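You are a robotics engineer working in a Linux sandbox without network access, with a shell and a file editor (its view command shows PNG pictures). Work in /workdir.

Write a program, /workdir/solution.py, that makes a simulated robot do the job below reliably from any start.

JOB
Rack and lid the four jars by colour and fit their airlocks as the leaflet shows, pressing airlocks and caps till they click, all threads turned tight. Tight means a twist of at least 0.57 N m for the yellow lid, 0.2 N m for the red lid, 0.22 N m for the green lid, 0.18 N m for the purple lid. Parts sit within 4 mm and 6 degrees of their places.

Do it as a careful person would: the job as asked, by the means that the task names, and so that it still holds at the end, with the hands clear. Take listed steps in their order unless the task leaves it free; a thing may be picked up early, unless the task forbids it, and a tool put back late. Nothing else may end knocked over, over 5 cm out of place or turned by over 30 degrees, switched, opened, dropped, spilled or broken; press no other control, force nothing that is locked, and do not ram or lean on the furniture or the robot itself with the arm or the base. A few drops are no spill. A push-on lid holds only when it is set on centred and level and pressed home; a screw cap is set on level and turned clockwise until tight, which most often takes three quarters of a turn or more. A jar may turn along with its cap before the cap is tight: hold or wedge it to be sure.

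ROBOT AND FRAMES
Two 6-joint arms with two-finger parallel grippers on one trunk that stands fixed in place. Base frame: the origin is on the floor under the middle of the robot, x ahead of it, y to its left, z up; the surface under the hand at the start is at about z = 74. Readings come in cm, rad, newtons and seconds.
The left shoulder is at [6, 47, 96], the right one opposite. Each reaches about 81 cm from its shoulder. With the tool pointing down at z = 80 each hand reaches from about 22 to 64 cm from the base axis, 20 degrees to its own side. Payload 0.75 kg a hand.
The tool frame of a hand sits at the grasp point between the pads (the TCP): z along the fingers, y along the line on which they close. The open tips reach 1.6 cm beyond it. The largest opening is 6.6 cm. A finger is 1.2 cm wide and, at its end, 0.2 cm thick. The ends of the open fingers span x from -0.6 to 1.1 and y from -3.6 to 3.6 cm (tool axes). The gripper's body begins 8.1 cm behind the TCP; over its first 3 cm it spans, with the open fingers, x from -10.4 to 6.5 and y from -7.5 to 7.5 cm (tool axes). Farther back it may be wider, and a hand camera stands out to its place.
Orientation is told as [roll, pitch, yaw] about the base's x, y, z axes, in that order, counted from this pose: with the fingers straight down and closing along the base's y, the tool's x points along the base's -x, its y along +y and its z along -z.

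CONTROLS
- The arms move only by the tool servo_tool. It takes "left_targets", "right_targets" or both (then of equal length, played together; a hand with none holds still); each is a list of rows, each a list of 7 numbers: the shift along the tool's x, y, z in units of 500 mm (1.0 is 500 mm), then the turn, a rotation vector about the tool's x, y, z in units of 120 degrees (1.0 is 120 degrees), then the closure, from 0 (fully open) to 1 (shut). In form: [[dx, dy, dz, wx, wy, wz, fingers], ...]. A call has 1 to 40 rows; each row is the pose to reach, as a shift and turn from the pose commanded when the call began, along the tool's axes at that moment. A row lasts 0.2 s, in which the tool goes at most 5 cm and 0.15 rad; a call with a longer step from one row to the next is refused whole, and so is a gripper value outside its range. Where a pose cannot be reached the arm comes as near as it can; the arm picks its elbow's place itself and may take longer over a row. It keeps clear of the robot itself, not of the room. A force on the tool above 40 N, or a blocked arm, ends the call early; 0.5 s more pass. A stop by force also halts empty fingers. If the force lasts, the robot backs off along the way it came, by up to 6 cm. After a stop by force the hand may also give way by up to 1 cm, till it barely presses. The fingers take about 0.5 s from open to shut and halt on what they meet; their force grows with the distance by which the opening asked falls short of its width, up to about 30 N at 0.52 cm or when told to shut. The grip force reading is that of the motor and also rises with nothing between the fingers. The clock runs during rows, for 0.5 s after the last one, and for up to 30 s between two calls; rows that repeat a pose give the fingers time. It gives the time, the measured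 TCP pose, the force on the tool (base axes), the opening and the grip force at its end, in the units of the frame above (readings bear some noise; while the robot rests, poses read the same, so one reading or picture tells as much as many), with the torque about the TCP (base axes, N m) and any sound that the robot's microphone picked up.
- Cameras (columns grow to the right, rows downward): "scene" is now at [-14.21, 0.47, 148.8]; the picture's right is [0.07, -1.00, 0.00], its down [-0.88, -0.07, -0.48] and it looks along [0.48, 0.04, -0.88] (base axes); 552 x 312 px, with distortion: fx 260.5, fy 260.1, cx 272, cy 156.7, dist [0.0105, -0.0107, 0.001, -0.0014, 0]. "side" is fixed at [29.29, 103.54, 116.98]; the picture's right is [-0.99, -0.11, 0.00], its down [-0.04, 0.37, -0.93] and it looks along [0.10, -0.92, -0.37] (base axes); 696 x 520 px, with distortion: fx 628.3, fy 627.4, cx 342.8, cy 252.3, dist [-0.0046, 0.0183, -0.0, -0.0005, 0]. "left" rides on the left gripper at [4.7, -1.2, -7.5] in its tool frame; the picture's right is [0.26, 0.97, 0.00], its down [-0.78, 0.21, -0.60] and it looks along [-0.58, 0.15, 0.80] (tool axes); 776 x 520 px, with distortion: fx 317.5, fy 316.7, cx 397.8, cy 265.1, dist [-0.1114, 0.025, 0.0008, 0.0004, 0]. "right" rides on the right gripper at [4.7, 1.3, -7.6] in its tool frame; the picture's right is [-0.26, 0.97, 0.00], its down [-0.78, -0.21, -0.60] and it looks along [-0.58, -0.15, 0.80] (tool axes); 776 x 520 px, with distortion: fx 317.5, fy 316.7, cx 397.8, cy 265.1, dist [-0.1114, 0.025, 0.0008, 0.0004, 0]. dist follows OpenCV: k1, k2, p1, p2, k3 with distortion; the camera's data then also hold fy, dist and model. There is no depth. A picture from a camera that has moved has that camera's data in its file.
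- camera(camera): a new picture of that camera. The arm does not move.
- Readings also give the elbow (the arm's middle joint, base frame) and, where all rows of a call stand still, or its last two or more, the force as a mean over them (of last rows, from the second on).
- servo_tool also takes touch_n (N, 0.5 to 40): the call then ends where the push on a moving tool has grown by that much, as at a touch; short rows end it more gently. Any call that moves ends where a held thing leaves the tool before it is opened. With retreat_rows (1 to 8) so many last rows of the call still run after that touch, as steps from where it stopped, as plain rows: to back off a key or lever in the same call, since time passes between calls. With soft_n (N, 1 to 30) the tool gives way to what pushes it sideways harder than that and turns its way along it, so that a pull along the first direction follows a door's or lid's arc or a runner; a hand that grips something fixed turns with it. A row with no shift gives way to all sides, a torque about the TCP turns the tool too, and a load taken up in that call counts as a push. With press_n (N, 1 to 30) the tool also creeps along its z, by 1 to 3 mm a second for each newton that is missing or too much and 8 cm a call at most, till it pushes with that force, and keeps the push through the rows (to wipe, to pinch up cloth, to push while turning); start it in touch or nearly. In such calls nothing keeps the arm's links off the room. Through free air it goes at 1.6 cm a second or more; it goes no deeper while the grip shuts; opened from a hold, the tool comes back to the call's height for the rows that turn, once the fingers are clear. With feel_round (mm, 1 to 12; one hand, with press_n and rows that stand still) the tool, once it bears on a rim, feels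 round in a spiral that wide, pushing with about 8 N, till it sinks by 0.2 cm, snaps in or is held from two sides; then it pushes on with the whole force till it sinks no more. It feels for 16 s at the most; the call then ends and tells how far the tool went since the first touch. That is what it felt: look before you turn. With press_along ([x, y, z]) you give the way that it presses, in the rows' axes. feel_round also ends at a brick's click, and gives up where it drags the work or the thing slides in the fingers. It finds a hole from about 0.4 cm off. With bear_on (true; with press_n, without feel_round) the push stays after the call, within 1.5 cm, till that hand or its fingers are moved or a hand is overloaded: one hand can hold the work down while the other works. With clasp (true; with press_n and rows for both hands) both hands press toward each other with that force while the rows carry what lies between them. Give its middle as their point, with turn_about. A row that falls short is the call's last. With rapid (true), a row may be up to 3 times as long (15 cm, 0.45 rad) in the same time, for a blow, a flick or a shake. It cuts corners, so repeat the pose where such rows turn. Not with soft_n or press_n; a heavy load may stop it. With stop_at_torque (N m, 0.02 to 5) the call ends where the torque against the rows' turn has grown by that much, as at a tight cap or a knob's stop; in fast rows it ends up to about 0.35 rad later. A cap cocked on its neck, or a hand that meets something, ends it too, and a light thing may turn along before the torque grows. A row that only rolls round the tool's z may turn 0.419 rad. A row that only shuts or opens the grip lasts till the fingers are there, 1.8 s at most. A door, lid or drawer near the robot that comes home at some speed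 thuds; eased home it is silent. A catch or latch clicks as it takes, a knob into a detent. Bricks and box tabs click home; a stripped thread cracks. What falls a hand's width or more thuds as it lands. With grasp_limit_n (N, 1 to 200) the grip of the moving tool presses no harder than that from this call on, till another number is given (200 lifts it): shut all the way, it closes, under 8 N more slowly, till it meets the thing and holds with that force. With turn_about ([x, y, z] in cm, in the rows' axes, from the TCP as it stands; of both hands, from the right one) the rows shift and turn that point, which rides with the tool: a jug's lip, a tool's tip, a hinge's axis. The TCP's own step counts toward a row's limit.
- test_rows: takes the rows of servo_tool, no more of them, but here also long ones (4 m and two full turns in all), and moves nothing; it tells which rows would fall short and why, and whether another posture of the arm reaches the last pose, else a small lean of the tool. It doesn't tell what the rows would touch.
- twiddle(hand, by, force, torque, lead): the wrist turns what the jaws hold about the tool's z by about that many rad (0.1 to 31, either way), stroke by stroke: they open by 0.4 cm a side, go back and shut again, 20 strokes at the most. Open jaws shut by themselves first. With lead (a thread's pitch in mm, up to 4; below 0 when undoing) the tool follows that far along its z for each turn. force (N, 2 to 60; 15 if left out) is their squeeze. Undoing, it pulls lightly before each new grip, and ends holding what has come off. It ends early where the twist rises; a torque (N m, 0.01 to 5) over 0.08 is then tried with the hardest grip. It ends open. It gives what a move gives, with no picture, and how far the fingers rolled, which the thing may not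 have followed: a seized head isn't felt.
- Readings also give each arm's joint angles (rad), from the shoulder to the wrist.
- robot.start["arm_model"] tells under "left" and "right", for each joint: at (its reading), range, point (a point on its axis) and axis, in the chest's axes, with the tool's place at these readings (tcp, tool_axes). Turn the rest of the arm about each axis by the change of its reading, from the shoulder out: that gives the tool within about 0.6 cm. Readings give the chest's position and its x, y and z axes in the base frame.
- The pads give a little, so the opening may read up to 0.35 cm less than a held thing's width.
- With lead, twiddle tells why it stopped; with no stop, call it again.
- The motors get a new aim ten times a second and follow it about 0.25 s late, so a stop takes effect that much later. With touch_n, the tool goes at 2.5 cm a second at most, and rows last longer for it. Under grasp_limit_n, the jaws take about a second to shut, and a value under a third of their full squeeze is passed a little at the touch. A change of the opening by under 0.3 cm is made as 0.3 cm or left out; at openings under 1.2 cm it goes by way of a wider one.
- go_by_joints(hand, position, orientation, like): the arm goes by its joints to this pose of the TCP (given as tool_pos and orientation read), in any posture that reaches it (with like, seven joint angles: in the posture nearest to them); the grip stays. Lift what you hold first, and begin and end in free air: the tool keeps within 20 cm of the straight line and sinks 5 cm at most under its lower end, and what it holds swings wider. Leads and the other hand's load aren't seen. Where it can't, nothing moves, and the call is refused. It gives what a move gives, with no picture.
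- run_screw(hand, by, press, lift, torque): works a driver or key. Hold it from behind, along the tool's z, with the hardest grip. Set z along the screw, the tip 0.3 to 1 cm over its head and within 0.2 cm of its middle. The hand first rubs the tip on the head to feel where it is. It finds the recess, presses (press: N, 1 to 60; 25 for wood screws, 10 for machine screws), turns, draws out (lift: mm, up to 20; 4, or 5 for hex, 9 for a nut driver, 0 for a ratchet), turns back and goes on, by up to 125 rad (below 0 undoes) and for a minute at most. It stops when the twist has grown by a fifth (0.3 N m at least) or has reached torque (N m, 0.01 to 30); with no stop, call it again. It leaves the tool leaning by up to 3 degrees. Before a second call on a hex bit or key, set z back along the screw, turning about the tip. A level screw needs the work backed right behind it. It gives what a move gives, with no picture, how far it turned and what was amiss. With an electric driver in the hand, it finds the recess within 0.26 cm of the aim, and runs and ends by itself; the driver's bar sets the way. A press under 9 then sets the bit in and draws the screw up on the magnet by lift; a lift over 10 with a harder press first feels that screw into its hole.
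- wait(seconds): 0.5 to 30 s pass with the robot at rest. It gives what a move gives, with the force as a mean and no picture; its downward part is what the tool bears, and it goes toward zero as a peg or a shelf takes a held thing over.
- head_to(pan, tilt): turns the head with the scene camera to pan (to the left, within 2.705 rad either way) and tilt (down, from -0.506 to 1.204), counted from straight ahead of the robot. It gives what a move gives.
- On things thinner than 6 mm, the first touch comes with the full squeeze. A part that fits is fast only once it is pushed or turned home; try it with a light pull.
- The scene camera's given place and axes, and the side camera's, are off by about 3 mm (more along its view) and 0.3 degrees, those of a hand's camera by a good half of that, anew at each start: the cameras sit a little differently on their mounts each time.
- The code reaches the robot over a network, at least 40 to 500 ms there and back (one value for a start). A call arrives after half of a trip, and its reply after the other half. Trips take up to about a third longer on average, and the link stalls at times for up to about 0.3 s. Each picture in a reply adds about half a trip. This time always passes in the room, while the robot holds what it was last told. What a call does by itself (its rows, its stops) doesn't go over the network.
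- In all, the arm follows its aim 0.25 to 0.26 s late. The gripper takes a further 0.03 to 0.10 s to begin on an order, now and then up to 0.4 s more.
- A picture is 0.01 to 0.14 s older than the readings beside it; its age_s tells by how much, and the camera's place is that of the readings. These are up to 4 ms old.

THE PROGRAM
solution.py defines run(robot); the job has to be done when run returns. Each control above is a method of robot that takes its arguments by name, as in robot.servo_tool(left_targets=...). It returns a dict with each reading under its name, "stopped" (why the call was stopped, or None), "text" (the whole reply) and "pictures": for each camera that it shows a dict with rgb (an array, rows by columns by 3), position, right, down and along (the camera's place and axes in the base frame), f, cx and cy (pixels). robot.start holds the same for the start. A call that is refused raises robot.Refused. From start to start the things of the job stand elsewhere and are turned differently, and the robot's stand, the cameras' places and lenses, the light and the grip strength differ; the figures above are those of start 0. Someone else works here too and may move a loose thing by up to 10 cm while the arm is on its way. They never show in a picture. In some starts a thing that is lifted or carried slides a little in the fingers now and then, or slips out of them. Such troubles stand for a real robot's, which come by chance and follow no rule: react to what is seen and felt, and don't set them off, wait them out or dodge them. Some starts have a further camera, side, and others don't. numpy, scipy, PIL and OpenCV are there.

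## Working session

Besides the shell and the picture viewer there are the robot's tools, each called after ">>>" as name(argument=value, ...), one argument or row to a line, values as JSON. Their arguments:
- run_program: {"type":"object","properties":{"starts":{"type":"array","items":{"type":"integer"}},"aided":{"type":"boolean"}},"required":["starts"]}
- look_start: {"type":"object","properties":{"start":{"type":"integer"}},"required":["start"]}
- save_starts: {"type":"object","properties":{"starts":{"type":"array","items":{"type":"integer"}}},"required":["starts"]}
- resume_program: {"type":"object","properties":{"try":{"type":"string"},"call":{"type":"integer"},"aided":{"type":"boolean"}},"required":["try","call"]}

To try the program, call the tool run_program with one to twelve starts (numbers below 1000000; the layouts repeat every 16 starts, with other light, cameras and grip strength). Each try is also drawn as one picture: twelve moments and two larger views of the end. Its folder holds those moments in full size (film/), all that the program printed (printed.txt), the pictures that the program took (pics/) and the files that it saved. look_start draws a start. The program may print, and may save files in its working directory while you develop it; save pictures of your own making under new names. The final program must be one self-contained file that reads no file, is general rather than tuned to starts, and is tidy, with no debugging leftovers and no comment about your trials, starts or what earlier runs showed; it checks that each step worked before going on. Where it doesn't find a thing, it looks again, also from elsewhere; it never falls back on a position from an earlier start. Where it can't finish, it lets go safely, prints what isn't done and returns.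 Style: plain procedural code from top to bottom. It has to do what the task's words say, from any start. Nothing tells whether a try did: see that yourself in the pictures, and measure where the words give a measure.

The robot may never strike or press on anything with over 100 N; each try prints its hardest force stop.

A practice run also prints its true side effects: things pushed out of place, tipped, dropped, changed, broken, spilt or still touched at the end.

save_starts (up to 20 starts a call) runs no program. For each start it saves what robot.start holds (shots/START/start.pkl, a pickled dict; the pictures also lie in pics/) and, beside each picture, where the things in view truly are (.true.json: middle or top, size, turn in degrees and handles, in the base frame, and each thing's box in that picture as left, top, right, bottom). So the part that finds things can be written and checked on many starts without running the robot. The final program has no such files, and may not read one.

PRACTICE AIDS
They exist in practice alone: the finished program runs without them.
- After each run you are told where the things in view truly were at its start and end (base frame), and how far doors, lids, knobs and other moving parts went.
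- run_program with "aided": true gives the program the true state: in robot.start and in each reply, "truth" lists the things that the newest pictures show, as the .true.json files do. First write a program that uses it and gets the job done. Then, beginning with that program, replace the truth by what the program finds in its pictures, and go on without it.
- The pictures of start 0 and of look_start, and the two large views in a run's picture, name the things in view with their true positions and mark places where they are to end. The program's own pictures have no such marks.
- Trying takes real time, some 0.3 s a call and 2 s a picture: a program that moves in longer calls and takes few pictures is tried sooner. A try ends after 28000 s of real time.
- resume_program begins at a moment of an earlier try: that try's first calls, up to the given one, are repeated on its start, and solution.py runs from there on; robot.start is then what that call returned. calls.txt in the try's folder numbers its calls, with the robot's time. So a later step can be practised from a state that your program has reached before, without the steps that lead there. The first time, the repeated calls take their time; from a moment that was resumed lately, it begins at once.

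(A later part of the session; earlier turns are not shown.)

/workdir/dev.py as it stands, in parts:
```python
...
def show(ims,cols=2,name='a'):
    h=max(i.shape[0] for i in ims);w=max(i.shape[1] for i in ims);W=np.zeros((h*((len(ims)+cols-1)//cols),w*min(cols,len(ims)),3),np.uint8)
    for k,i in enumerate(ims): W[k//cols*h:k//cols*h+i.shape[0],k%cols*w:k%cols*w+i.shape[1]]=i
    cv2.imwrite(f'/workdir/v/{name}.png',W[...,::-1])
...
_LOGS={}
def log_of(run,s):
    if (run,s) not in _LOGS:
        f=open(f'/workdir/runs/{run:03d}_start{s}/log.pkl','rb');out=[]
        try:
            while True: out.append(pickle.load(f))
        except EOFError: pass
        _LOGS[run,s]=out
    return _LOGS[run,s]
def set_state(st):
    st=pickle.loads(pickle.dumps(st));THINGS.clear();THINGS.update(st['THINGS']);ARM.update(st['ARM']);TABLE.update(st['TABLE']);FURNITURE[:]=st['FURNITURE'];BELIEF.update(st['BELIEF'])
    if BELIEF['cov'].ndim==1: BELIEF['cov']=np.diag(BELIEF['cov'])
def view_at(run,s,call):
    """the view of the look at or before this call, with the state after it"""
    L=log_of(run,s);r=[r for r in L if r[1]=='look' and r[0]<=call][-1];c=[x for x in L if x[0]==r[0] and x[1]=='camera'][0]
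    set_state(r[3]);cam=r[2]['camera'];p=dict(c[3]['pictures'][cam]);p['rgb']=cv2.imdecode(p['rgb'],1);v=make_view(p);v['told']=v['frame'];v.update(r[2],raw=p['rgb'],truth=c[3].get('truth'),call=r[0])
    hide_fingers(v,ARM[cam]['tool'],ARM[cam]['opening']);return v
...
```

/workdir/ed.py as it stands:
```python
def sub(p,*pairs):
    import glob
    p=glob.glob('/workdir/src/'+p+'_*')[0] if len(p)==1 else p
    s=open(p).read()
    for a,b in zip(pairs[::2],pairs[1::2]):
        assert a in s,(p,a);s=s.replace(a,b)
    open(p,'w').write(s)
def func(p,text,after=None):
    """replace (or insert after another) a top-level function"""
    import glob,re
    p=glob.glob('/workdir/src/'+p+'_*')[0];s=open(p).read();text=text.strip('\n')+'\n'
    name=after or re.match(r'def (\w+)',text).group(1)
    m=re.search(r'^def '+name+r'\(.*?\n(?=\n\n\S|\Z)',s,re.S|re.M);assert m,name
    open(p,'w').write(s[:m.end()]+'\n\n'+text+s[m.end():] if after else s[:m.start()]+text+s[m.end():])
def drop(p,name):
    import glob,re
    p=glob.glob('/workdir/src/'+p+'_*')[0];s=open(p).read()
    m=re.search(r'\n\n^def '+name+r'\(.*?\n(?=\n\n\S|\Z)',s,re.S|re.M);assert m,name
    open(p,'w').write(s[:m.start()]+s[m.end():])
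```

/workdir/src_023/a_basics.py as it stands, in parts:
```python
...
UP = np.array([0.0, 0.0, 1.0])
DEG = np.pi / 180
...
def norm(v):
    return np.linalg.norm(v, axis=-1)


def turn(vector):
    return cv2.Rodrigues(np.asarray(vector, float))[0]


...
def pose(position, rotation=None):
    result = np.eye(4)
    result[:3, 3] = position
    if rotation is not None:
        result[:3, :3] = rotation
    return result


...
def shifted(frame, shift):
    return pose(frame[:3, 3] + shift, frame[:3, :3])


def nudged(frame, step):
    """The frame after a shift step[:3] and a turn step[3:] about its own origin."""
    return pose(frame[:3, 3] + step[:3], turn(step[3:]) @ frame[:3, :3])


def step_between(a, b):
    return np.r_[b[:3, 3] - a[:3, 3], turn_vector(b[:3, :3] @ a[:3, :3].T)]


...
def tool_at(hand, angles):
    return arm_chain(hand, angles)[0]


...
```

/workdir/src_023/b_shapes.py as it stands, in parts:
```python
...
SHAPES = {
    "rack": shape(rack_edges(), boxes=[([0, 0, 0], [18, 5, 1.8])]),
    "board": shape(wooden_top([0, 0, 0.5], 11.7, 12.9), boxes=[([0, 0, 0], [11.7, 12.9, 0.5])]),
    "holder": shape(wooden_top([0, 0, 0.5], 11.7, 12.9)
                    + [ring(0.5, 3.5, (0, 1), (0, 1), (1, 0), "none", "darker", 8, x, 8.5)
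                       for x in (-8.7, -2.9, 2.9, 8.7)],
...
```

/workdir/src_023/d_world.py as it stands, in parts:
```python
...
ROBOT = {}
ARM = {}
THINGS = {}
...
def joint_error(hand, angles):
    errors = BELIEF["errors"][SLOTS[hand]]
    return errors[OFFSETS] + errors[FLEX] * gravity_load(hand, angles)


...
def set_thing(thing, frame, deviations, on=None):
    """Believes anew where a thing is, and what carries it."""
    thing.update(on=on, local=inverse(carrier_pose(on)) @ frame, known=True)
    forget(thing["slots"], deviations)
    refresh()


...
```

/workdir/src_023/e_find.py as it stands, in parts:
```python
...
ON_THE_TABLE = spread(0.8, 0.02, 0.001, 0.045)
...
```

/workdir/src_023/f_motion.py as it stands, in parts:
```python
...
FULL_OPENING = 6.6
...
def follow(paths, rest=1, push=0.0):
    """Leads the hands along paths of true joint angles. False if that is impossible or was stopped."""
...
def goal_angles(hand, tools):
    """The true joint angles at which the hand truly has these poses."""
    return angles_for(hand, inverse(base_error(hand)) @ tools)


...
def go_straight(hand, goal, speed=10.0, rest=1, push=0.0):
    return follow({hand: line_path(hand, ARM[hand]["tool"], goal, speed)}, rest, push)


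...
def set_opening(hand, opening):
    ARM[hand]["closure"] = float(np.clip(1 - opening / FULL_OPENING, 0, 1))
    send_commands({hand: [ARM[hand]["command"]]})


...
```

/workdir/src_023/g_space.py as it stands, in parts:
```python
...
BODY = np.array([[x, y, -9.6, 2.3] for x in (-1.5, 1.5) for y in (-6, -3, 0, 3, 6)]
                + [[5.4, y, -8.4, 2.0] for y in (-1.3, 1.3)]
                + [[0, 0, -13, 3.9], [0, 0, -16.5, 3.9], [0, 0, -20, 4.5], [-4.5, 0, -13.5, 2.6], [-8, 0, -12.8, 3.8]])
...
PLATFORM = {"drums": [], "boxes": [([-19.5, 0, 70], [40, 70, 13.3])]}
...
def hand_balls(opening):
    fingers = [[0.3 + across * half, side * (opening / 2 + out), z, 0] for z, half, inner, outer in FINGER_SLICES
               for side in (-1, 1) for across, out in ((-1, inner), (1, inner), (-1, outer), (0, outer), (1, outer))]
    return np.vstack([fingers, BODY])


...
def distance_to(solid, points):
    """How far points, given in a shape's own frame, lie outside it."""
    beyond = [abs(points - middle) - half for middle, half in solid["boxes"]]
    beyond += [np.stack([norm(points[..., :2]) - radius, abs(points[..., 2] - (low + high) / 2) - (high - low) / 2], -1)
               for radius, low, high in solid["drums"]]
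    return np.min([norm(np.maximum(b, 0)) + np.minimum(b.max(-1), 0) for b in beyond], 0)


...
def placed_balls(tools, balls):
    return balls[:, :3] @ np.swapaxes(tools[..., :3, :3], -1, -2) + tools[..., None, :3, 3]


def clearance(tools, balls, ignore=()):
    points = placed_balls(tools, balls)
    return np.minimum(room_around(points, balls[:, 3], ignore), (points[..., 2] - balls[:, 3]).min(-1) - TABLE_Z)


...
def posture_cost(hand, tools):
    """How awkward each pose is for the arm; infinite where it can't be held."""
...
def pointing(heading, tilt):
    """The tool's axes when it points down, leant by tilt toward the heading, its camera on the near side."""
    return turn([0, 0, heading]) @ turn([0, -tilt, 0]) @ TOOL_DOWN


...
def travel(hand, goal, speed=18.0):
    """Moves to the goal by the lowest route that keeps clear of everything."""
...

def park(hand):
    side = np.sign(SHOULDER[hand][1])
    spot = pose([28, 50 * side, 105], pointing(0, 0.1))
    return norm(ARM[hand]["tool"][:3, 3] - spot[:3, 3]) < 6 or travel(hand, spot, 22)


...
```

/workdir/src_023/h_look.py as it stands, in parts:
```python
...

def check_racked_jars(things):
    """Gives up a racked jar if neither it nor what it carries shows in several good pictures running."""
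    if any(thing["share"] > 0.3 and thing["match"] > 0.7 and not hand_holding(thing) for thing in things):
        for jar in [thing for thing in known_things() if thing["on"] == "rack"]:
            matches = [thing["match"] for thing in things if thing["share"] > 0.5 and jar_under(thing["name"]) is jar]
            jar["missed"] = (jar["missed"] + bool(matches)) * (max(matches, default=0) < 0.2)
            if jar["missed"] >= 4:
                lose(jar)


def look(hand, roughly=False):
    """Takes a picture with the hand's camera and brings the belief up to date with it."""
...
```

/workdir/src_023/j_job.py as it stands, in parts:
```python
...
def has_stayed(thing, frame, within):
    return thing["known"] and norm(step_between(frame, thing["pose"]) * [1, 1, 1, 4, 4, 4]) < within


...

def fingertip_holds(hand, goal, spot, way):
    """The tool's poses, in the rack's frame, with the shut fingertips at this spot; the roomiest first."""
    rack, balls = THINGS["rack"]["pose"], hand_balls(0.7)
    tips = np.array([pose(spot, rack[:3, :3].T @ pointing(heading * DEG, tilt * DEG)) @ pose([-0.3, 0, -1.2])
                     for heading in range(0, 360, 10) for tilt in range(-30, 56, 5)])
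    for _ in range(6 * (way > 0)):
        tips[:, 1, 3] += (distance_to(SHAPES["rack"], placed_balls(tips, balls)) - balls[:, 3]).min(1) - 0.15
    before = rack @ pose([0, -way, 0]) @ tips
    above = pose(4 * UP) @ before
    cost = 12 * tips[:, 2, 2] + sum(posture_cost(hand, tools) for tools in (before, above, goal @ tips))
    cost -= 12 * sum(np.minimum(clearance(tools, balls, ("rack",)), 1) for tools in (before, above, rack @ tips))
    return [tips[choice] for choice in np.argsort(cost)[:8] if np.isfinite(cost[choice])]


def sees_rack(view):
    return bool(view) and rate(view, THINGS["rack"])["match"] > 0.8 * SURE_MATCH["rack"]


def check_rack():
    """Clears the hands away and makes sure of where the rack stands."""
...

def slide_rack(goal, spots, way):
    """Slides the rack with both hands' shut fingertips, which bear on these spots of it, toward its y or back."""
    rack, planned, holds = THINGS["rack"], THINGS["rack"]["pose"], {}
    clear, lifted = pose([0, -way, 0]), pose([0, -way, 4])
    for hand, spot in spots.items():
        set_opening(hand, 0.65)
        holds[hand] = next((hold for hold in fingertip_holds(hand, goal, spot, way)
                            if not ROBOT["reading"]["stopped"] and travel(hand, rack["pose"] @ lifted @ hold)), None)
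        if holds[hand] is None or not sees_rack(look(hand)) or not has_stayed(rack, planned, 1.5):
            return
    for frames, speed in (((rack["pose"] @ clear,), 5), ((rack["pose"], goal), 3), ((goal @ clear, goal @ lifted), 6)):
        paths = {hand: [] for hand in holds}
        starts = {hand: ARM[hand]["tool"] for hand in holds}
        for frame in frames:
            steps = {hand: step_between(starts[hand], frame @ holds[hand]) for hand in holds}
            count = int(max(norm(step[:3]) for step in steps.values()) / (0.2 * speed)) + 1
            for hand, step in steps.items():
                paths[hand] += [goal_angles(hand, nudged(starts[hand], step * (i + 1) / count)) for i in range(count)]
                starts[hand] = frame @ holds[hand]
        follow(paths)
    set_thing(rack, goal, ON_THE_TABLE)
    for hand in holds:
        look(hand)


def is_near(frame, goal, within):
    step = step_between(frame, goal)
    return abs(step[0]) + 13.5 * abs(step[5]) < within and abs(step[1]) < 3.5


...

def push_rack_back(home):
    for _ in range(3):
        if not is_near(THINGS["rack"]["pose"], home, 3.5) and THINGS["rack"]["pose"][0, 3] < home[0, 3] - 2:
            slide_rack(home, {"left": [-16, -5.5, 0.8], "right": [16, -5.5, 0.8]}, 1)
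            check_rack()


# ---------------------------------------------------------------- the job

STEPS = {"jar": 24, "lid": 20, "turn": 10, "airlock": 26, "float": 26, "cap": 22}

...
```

```bash
cd /workdir && export OMP_NUM_THREADS=1; cat > t67.py <<'E'
exec(open("dev.py").read())
import os
if not os.path.exists('/tmp/slides.pkl'):
    S=[]
    for run in (20,23):
      for d in sorted(glob.glob(f'runs/{run:03d}_start*')):
        s=int(d.split('start')[1]);L=log_of(run,s)
        c=[r for r in L if r[1]=='checkpoint' and r[2]=='slide_rack']
        back=[r for r in c if r[0]>300]
        if back and c[0][0]<300: S.append((s,c[0][3],back[0][3]))
        _LOGS.clear()
    pickle.dump(S,open('/tmp/slides.pkl','wb'))
for s,first,st in pickle.load(open('/tmp/slides.pkl','rb')):
    home=first['THINGS']['rack']['pose'];set_state(st);rack=THINGS['rack']['pose'];out=''
    for hand,spot in {"left": [-16, -5.5, 0.8], "right": [16, -5.5, 0.8]}.items():
        if len(sys.argv)>1: spot=[np.sign(spot[0])*float(sys.argv[1]),-5.5,float(sys.argv[2])]
        H=fingertip_holds(hand,home,spot,1);T=rack@pose([0,-1,0])@H[0];b=hand_balls(.7)
        a=goal_angles(hand,T);told=tool_at(hand,a-joint_error(hand,a))
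        pl=lambda T,b:(distance_to(PLATFORM,placed_balls(T,b))-b[:,3]).min()
        out+=' | %s y%.0f true %.1f body %.1f toldbody %.1f jars %.1f post %.1f yaw %.0f tilt %.0f'%(hand[0],T[1,3],pl(T,b),pl(T,BODY),pl(told,BODY),clearance(rack@H[0],b,("rack",)),posture_cost(hand,T),np.arctan2(-T[0,1],T[1,1])/DEG,np.arccos(-T[2,2])/DEG)
    print(s,'%.1f'%rack[0,3],out)
E
python3 t67.py
```

```text
320 31.9  | l y29 true -0.1 body 0.0 toldbody 0.0 jars 0.0 post 1.4 yaw 80 tilt 25 | r y-5 true 0.5 body 1.0 toldbody 0.2 jars 0.6 post 1.3 yaw -100 tilt 15
321 31.8  | l y18 true 0.7 body 0.9 toldbody 1.1 jars -0.3 post 1.2 yaw 180 tilt 15 | r y-14 true 0.3 body 0.9 toldbody 0.6 jars -0.3 post 0.5 yaw 180 tilt 15
322 31.9  | l y24 true 0.3 body 0.9 toldbody 1.0 jars -0.2 post 1.9 yaw 180 tilt 15 | r y-9 true 0.3 body 1.0 toldbody 0.9 jars 0.6 post 1.9 yaw -100 tilt 15
323 31.9  | l y17 true 0.5 body 0.9 toldbody 0.8 jars -0.2 post 1.0 yaw 180 tilt 15 | r y-15 true 0.7 body 0.9 toldbody 0.7 jars -0.3 post 0.7 yaw 180 tilt 15
327 32.0  | l y17 true 0.7 body 0.9 toldbody 1.0 jars -0.3 post 1.0 yaw 180 tilt 15 | r y-15 true 0.7 body 0.9 toldbody 0.7 jars -0.3 post 0.7 yaw 180 tilt 15
328 32.6  | l y27 true 0.2 body 0.3 toldbody 0.3 jars 0.3 post 2.2 yaw -90 tilt 25 | r y-6 true 1.0 body 1.0 toldbody 0.8 jars 0.8 post 1.4 yaw -100 tilt 15
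330 32.2  | l y23 true 0.3 body 0.9 toldbody 0.7 jars -0.2 post 1.7 yaw -180 tilt 15 | r y-10 true 0.8 body 1.0 toldbody 1.5 jars 0.7 post 2.0 yaw -100 tilt 15
331 32.4  | l y24 true 0.6 body 0.9 toldbody 0.7 jars -0.1 post 1.9 yaw -180 tilt 15 | r y-8 true 0.8 body 1.0 toldbody 1.4 jars 0.7 post 1.8 yaw -100 tilt 15
332 32.6  | l y17 true 0.4 body 0.9 toldbody 0.7 jars -0.2 post 0.4 yaw -170 tilt 15 | r y-15 true 0.6 body 0.9 toldbody 0.7 jars 0.1 post 1.2 yaw -170 tilt 15
333 32.1  | l y17 true 0.8 body 0.9 toldbody 0.8 jars -0.1 post 1.0 yaw -180 tilt 15 | r y-15 true 0.8 body 0.9 toldbody 0.8 jars -0.3 post 0.7 yaw -180 tilt 15
334 32.4  | l y14 true 0.8 body 0.9 toldbody 0.9 jars -0.2 post 0.5 yaw 180 tilt 15 | r y-18 true 0.5 body 0.9 toldbody 0.7 jars -0.1 post 0.6 yaw 170 tilt 15
335 33.2  | l y25 true 0.9 body 0.9 toldbody 0.9 jars 0.1 post 1.6 yaw -170 tilt 15 | r y-7 true 1.0 body 1.0 toldbody 1.1 jars 0.8 post 1.6 yaw -100 tilt 15
400 32.0  | l y28 true 0.0 body 0.0 toldbody 0.0 jars 0.0 post 1.5 yaw 80 tilt 25 | r y-5 true 0.6 body 1.0 toldbody 0.2 jars 0.6 post 1.4 yaw -100 tilt 15
401 32.2  | l y18 true 0.7 body 0.9 toldbody 1.0 jars -0.3 post 1.2 yaw 180 tilt 15 | r y-15 true 0.5 body 1.0 toldbody 0.9 jars 0.5 post 2.3 yaw -100 tilt 15
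402 32.3  | l y24 true 0.7 body 0.9 toldbody 1.0 jars -0.3 post 1.8 yaw 180 tilt 15 | r y-9 true 0.6 body 1.0 toldbody 0.9 jars 0.7 post 1.9 yaw -100 tilt 15
403 33.4  | l y16 true 0.6 body 0.9 toldbody 0.9 jars 0.5 post 0.1 yaw -150 tilt 15 | r y-16 true 0.9 body 0.9 toldbody 0.7 jars 0.0 post 1.2 yaw -170 tilt 15
404 32.4  | l y17 true 0.9 body 0.9 toldbody 1.1 jars -0.1 post 1.0 yaw 180 tilt 15 | r y-15 true 0.9 body 0.9 toldbody 0.9 jars -0.2 post 0.8 yaw 180 tilt 15
405 31.3  | l y34 true -0.3 body 0.5 toldbody 0.5 jars 0.2 post 1.9 yaw 90 tilt 20 | r y1 true 0.4 body 0.6 toldbody 0.8 jars 0.5 post 1.1 yaw -90 tilt 20
406 32.4  | l y15 true 0.7 body 1.0 toldbody 0.9 jars 0.6 post 2.3 yaw 100 tilt 15 | r y-18 true 0.9 body 0.9 toldbody 0.5 jars -0.1 post 1.1 yaw 180 tilt 15
407 32.5  | l y17 true 0.9 body 0.9 toldbody 1.1 jars -0.2 post 1.0 yaw 180 tilt 15 | r y-15 true 0.6 body 0.9 toldbody 0.6 jars -0.0 post 1.2 yaw -170 tilt 15
408 31.8  | l y28 true -0.2 body 0.0 toldbody -0.0 jars 0.0 post 1.4 yaw 80 tilt 25 | r y-5 true 0.4 body 1.0 toldbody 0.8 jars 0.7 post 1.4 yaw -100 tilt 15
409 32.4  | l y24 true 0.9 body 0.9 toldbody 0.8 jars -0.0 post 1.8 yaw 180 tilt 15 | r y-9 true 0.4 body 1.0 toldbody 1.1 jars 0.5 post 1.8 yaw -100 tilt 15
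410 31.9  | l y23 true -0.4 body 0.9 toldbody 0.7 jars -0.1 post 1.7 yaw 180 tilt 15 | r y-10 true 0.8 body 1.0 toldbody 1.4 jars 0.6 post 2.0 yaw -100 tilt 15
411 32.5  | l y24 true 0.9 body 0.9 toldbody 0.7 jars 0.0 post 1.8 yaw 180 tilt 15 | r y-8 true 0.8 body 1.0 toldbody 1.3 jars 0.6 post 1.9 yaw -100 tilt 15
```

```bash
cd /workdir && export OMP_NUM_THREADS=1; grep -n '"rack"' -A4 src/b_shapes.py | head -30; grep -n "SOCKET" src/b_shapes.py | head; python3 - <<'E'
import sys
sys.argv=['x']
exec(open("dev.py").read())
ims=[]
for run,s,c in ((23,400,912),(23,400,933),(23,402,927),(23,405,921)):
    v=view_at(run,s,c);ims.append(v['raw'][::-1,::-1][150:])
show(ims,2)
E
```

```text
73:    "rack": shape(rack_edges(), boxes=[([0, 0, 0], [18, 5, 1.8])]),
74-    "board": shape(wooden_top([0, 0, 0.5], 11.7, 12.9), boxes=[([0, 0, 0], [11.7, 12.9, 0.5])]),
75-    "holder": shape(wooden_top([0, 0, 0.5], 11.7, 12.9)
76-                    + [ring(0.5, 3.5, (0, 1), (0, 1), (1, 0), "none", "darker", 8, x, 8.5)
77-                       for x in (-8.7, -2.9, 2.9, 8.7)],
--
102:SURE_MATCH = {"rack": 0.5, "board": 0.4, "holder": 0.4, "lidded jar": 0.65,
103-              "jar": 0.52, "lid": 0.62, "airlock": 0.5, "float": 0.65, "cap": 0.7}
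104-FIRST_MATCH = {**SURE_MATCH, "cap": 0.88, "lidded jar": 0.55}
105-
106-# One finger as two convex pieces: x, distance outward from its tip's inner face, z.
11:SOCKET_X = dict(zip(COLOURS, (-13.5, -4.5, 4.5, 13.5)))
12:SOCKET_Y = 0.6
54:    for colour, x in SOCKET_X.items():
55:        edges.append(ring(2.95, 1.8, (0, 1), (0, 1), (1, 0), "none", "darker", 24, x, SOCKET_Y))
```

View /workdir/v/a.png

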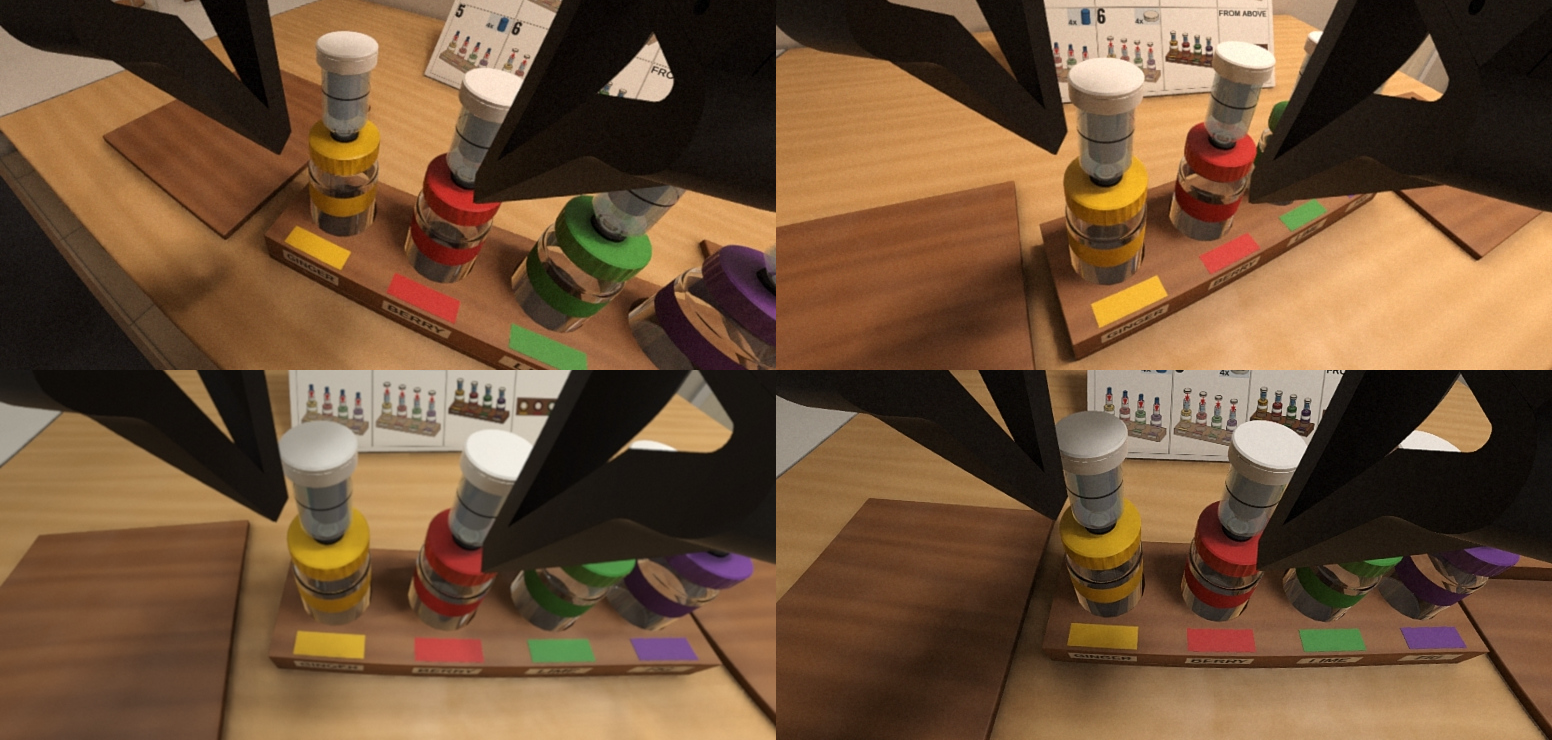

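```bash
cd /workdir && export OMP_NUM_THREADS=1; PYTHONPATH=/workdir python3 - <<'E'
from ed import *
sub('j','''    tips = np.array([pose(spot, rack[:3, :3].T @ pointing(heading * DEG, tilt * DEG)) @ pose([-0.3, 0, -1.2])
                     for heading in range(0, 360, 10) for tilt in range(-30, 56, 5)])
''','''    tips = np.array([pose(spot, rack[:3, :3].T @ pointing(heading * DEG, tilt * DEG) @ turn([lean * DEG, 0, 0]))
                     for heading in range(0, 360, 10) for tilt in range(-30, 56, 5)
                     for lean in range(-30, 31, 10) if way > 0 or lean == 0]) @ pose([-0.3, 0, -1.2])
    tips = tips[np.isfinite(posture_cost(hand, rack @ tips) + posture_cost(hand, goal @ tips))]
''')
E
(python3 t67.py 16 0.8 > /tmp/a.txt & python3 t67.py 16.8 0.8 >/tmp/b.txt; wait); cat /tmp/b.txt; head -8 /tmp/a.txt
```

```text
320 31.9  | l y29 true 1.5 body 1.5 toldbody 2.0 jars 1.2 post 0.7 yaw 173 tilt 30 | r y-5 true 1.2 body 1.2 toldbody 1.2 jars 1.2 post 1.8 yaw -180 tilt 20
321 31.8  | l y20 true 1.6 body 1.6 toldbody 1.8 jars 1.6 post 1.6 yaw 170 tilt 30 | r y-15 true 0.9 body 0.9 toldbody 0.9 jars 0.8 post 1.7 yaw -157 tilt 30
322 31.9  | l y25 true 1.9 body 1.9 toldbody 1.3 jars 1.3 post 0.9 yaw 173 tilt 30 | r y-9 true 1.0 body 1.0 toldbody 0.3 jars 1.0 post 2.3 yaw 180 tilt 20
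323 31.9  | l y19 true 1.6 body 1.6 toldbody 1.7 jars 1.5 post 1.7 yaw 170 tilt 30 | r y-16 true 0.9 body 0.9 toldbody 1.1 jars 0.9 post 1.7 yaw -157 tilt 30
327 32.0  | l y18 true 1.6 body 1.6 toldbody 1.9 jars 1.5 post 1.7 yaw 170 tilt 30 | r y-16 true 1.0 body 1.0 toldbody 1.1 jars 0.9 post 0.3 yaw 114 tilt 56
328 32.6  | l y28 true 2.3 body 2.3 toldbody 2.2 jars 1.2 post 0.7 yaw 173 tilt 30 | r y-7 true 1.1 body 1.1 toldbody 1.2 jars 1.2 post 0.0 yaw 17 tilt 30
330 32.2  | l y24 true 2.3 body 2.3 toldbody 2.0 jars 0.9 post 0.5 yaw 176 tilt 31 | r y-11 true 0.9 body 0.9 toldbody 1.2 jars 1.1 post 0.1 yaw 17 tilt 30
331 32.4  | l y26 true 2.2 body 2.2 toldbody 2.1 jars 1.2 post 0.9 yaw 173 tilt 30 | r y-9 true 0.9 body 0.9 toldbody 1.5 jars 1.1 post 0.0 yaw 17 tilt 30
332 32.6  | l y18 true 1.6 body 1.6 toldbody 1.7 jars 1.6 post 1.7 yaw 170 tilt 30 | r y-16 true 0.8 body 0.8 toldbody -0.0 jars 1.1 post 0.2 yaw 17 tilt 30
333 32.1  | l y19 true 1.6 body 1.6 toldbody 1.7 jars 1.6 post 1.7 yaw 170 tilt 30 | r y-16 true 0.9 body 0.9 toldbody 0.7 jars 0.9 post 1.7 yaw -157 tilt 30
334 32.4  | l y15 true 1.1 body 1.1 toldbody 1.3 jars 1.3 post 0.3 yaw -114 tilt 56 | r y-19 true 0.8 body 0.8 toldbody -0.3 jars 1.1 post 0.2 yaw 17 tilt 30
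335 33.2  | l y26 true 1.1 body 1.1 toldbody 1.7 jars 1.3 post 0.0 yaw -17 tilt 30 | r y-8 true 1.5 body 1.5 toldbody 2.3 jars 1.3 post 0.0 yaw 17 tilt 30
400 32.0  | l y29 true 1.7 body 1.7 toldbody 1.3 jars 1.2 post 0.7 yaw 173 tilt 30 | r y-6 true 1.2 body 1.2 toldbody 0.8 jars 1.0 post 1.8 yaw 180 tilt 20
401 32.2  | l y19 true 1.6 body 1.6 toldbody 1.7 jars 1.5 post 1.6 yaw 170 tilt 30 | r y-15 true 1.0 body 1.0 toldbody 0.9 jars 1.3 post 0.3 yaw 116 tilt 53
402 32.3  | l y25 true 2.3 body 2.3 toldbody 2.4 jars 1.2 post 0.8 yaw 173 tilt 30 | r y-10 true 0.7 body 0.7 toldbody 0.4 jars 1.2 post 0.2 yaw 17 tilt 30
403 33.4  | l y18 true 1.7 body 1.7 toldbody 1.1 jars 1.3 post 0.0 yaw -17 tilt 30 | r y-17 true 1.3 body 1.3 toldbody 0.7 jars 1.0 post 0.1 yaw 17 tilt 30
404 32.4  | l y18 true 1.6 body 1.6 toldbody 1.7 jars 1.6 post 1.7 yaw 170 tilt 30 | r y-17 true 1.1 body 1.1 toldbody 0.8 jars 1.4 post 0.4 yaw 116 tilt 53
405 31.3  | l y35 true 1.1 body 1.1 toldbody 1.0 jars 1.1 post 0.3 yaw 173 tilt 30 | r y0 true 1.2 body 1.2 toldbody 1.0 jars 0.9 post 1.3 yaw 174 tilt 31
406 32.4  | l y15 true 0.7 body 0.7 toldbody 0.7 jars 1.0 post 0.1 yaw -17 tilt 30 | r y-19 true 1.7 body 1.7 toldbody 1.3 jars 1.6 post 1.6 yaw -170 tilt 30
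407 32.5  | l y19 true 1.6 body 1.6 toldbody 1.8 jars 1.4 post 1.7 yaw 170 tilt 30 | r y-16 true 0.9 body 0.9 toldbody 0.7 jars 1.0 post 0.0 yaw 17 tilt 30
408 31.8  | l y29 true 1.4 body 1.4 toldbody 1.7 jars 1.3 post 0.7 yaw 173 tilt 30 | r y-6 true 1.0 body 1.0 toldbody 1.3 jars 1.1 post 1.8 yaw -180 tilt 20
409 32.4  | l y25 true 2.9 body 2.9 toldbody 2.6 jars 1.1 post 0.4 yaw 176 tilt 31 | r y-9 true 0.9 body 0.9 toldbody 1.7 jars 1.3 post 0.3 yaw 116 tilt 53
410 31.9  | l y24 true 1.2 body 1.2 toldbody 0.9 jars 1.1 post 1.1 yaw 173 tilt 30 | r y-11 true 1.0 body 1.0 toldbody 1.0 jars 1.1 post 0.1 yaw 17 tilt 30
411 32.5  | l y26 true 2.8 body 2.8 toldbody 1.8 jars 1.1 post 0.5 yaw 176 tilt 31 | r y-9 true 0.9 body 0.9 toldbody 0.7 jars 1.1 post 0.1 yaw 17 tilt 30
320 31.9  | l y29 true 0.5 body 0.5 toldbody 1.0 jars 0.8 post 1.1 yaw 170 tilt 30 | r y-5 true 1.1 body 1.1 toldbody 0.7 jars 1.3 post 0.3 yaw 116 tilt 53
321 31.8  | l y19 true 1.3 body 1.3 toldbody 1.8 jars 0.9 post 1.7 yaw 170 tilt 30 | r y-14 true 0.5 body 0.5 toldbody 0.8 jars 1.0 post 0.3 yaw 114 tilt 56
322 31.9  | l y24 true 0.9 body 0.9 toldbody 0.4 jars 0.8 post 1.4 yaw 170 tilt 30 | r y-9 true 1.1 body 1.1 toldbody 0.1 jars 1.2 post 0.3 yaw 114 tilt 56
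323 31.9  | l y18 true 1.1 body 1.1 toldbody 1.2 jars 0.9 post 1.8 yaw 170 tilt 30 | r y-15 true 0.9 body 0.9 toldbody 0.7 jars 0.9 post 0.3 yaw 114 tilt 56
327 32.0  | l y18 true 0.9 body 0.9 toldbody 1.9 jars 1.0 post 0.3 yaw -114 tilt 56 | r y-16 true 0.9 body 0.9 toldbody 1.0 jars 1.0 post 0.3 yaw 114 tilt 56
328 32.6  | l y27 true 0.8 body 0.8 toldbody 1.1 jars 1.4 post 1.2 yaw -177 tilt 30 | r y-6 true 1.0 body 1.0 toldbody 0.8 jars 0.8 post 1.4 yaw -100 tilt 15
330 32.2  | l y23 true 0.9 body 0.9 toldbody 0.7 jars 0.8 post 1.5 yaw 170 tilt 30 | r y-10 true 1.4 body 1.4 toldbody 1.7 jars 1.3 post 0.3 yaw 116 tilt 53
331 32.4  | l y25 true 0.9 body 0.9 toldbody 0.8 jars 0.8 post 1.0 yaw -174 tilt 31 | r y-8 true 1.4 body 1.4 toldbody 2.0 jars 1.2 post 0.3 yaw 116 tilt 53
```

```bash
cd /workdir && export OMP_NUM_THREADS=1; PYTHONPATH=/workdir python3 - <<'E'
from ed import *
func('g','''
def told_room(hand, tool):
    """How far from its platform the robot takes the gripper's body to be; it won't go on where that is little."""
    angles = goal_angles(hand, tool)
    told = tool_at(hand, angles - joint_error(hand, angles))
    return (distance_to(PLATFORM, placed_balls(told, BODY)) - BODY[:, 3]).min()
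''',after='clearance')
func('j','''
def fingertip_holds(hand, goal, spot, way):
    """The tool's poses, in the rack's frame, with the shut fingertips at this spot; the roomiest first."""
    rack, balls = THINGS["rack"]["pose"], hand_balls(0.7)
    tips = np.array([pose(spot, rack[:3, :3].T @ pointing(heading * DEG, tilt * DEG) @ turn([lean * DEG, 0, 0]))
                     for heading in range(0, 360, 10) for tilt in range(-30, 56, 5)
                     for lean in range(-30, 31, 15) if lean == 0 or (way > 0 and tilt < 30)]) @ pose([-0.3, 0, -1.2])
    for _ in range(6 * (way > 0)):
        tips[:, 1, 3] += (distance_to(SHAPES["rack"], placed_balls(tips, balls)) - balls[:, 3]).min(1) - 0.15
    before, after = rack @ pose([0, -way, 0]) @ tips, goal @ tips
    above = pose(4 * UP) @ before
    cost = 12 * tips[:, 2, 2] + sum(posture_cost(hand, tools) for tools in (before, above, after))
    cost -= 12 * sum(np.minimum(clearance(tools, balls, ("rack",)), 1) for tools in (before, above, rack @ tips))
    cost -= 12 * np.minimum(clearance(after, balls, ["rack", *filter(jar_under, THINGS)]), 1)
    ranks = {choice: cost[choice] - 12 * min(told_room(hand, before[choice]), told_room(hand, after[choice]), 1)
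             for choice in np.argsort(cost)[:40] if np.isfinite(cost[choice])}
    return tips[sorted(ranks, key=ranks.get)[:8]]
''')
func('j','''
def lead_fingertips(holds, frames, speed):
    """Takes both hands, in step, to their holds on a rack in each of these poses. False if they were stopped."""
    paths = {hand: [] for hand in holds}
    starts = {hand: ARM[hand]["tool"] for hand in holds}
    for frame in frames:
        steps = {hand: step_between(starts[hand], frame @ holds[hand]) for hand in holds}
        count = int(max(norm(step[:3]) for step in steps.values()) / (0.2 * speed)) + 1
        for hand, step in steps.items():
            paths[hand] += [goal_angles(hand, nudged(starts[hand], step * (i + 1) / count)) for i in range(count)]
            starts[hand] = frame @ holds[hand]
    return follow(paths)
''',after='check_rack')
func('j','''
def slide_rack(goal, spots, way):
    """Slides the rack with both hands' shut fingertips, which bear on these spots of it, toward its y or back."""
    rack, planned, holds = THINGS["rack"], THINGS["rack"]["pose"], {}
    clear, lifted = pose([0, -way, 0]), pose([0, -way, 4])
    for hand, spot in spots.items():
        set_opening(hand, 0.65)
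        holds[hand] = next((hold for hold in fingertip_holds(hand, goal, spot, way)
                            if not ROBOT["reading"]["stopped"] and travel(hand, rack["pose"] @ lifted @ hold)), None)
        if holds[hand] is None or not sees_rack(look(hand)) or not has_stayed(rack, planned, 1.5):
            return
    if lead_fingertips(holds, [rack["pose"] @ clear], 5) and lead_fingertips(holds, [rack["pose"], goal], 3):
        lead_fingertips(holds, [goal @ clear, goal @ lifted], 6)
        set_thing(rack, goal, ON_THE_TABLE)
    else:
        went = np.mean([ARM[hand]["tool"] - rack["pose"] @ holds[hand] for hand in holds], 0)[0, 3]
        set_thing(rack, shifted(rack["pose"], [way * max(way * went, 0), 0, 0]), ON_THE_TABLE)
        for hand in holds:
            go_straight(hand, shifted(ARM[hand]["tool"], [-0.3 * way, 0, 4]), 4)
    for hand in holds:
        look(hand)
''')
func('j','''
def push_rack_back(home):
    """Pushes the rack by its very ends while there is little room in front of it, and then the rest of the way."""
    for _ in range(5):
        rack = THINGS["rack"]["pose"]
        if not is_near(rack, home, 2.5) and rack[0, 3] < home[0, 3] - 1.5:
            goal, out = (shifted(rack, [4, 0, 0]), 16.8) if rack[0, 3] < 34.5 else (home, 15.5)
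            slide_rack(goal, {"left": [-out, -5.5, 0.8], "right": [out, -5.5, 0.8]}, 1)
            check_rack()
''')
sub('j','''        park(hand)
        set_opening(hand, FULL_OPENING)
    for turn_of_view''','''        if park(hand):
            set_opening(hand, FULL_OPENING)
    for turn_of_view''')
E
python3 - <<'E'
import sys,re
sys.argv=['x']
exec(open("dev.py").read())
for run,s,cs in ((23,400,(897,898,899)),(20,320,(850,851)),(20,323,(789,790)),(23,405,(909,910)),(23,408,(897,898))):
    L=log_of(run,s);t=0
    for r in L:
        if r[1]=='servo_tool':
            if r[0] in cs: print(s,r[0],[len(v) for v in r[2].values()],'%.1f'%(r[3]['t']-t),[l[-150:] for l in r[3]['text'].split('\n') if 'reach' in l],[k for k in r[3] if not re.match('left_|right_',k)] if r[0]==898 else '')
            t=r[3]['t']
E
```

```text
400 897 [7, 7] 2.0 ["left hand out of reach, approached as far as the arm can: row 5 (row 5: the arm would meet the robot's body; short by 0.3 cm and 0.0 rad)"] 
400 898 [22, 22] 1.0 ["left hand out of reach, approached as far as the arm can: row 2 (row 2: the arm would meet the robot's body; short by 0.7 cm and 0.0 rad)"] ['stopped', 'text', 't', 'left hand out of reach, approached as far as the arm can', "left joints allow a turn about the tool's z of", "right joints allow a turn about the tool's z of", 'chest position', 'chest axes', 'head pan, tilt', 'truth', 'pictures']
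400 899 [15, 15] 0.8 ["left hand out of reach, approached as far as the arm can: row 1 (row 1: the arm would meet the robot's body; short by 3.2 cm and 0.017 rad)", "right hand out of reach, approached as far as the arm can: row 1 (row 1: the arm would meet the robot's body; short by 2.8 cm and 0.0 rad)"] 
320 850 [7, 7] 2.1 ["left hand out of reach, approached as far as the arm can: row 5 (row 5: the arm would meet the robot's body; short by 0.3 cm and 0.0 rad)"] 
320 851 [21, 21] 4.9 [] 
323 789 [10] 2.0 ["right hand out of reach, approached as far as the arm can: row 4 (row 4: the arm would meet the robot's body; short by 0.7 cm and 0.035 rad)"] 
405 909 [7, 7] 2.0 ["left hand out of reach, approached as far as the arm can: row 5 (row 5: the arm would meet the robot's body; short by 0.6 cm and 0.0 rad)"] 
405 910 [17, 17] 4.1 [] 
408 897 [7, 7] 2.2 ["left hand out of reach, approached as far as the arm can: row 5 (row 5: the arm would meet the robot's body; short by 0.4 cm and 0.0 rad)"] 
408 898 [18, 18] 4.4 [] ['stopped', 'text', 't', "left joints allow a turn about the tool's z of", "right joints allow a turn about the tool's z of", 'chest position', 'chest axes', 'head pan, tilt', 'truth', 'pictures']
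```

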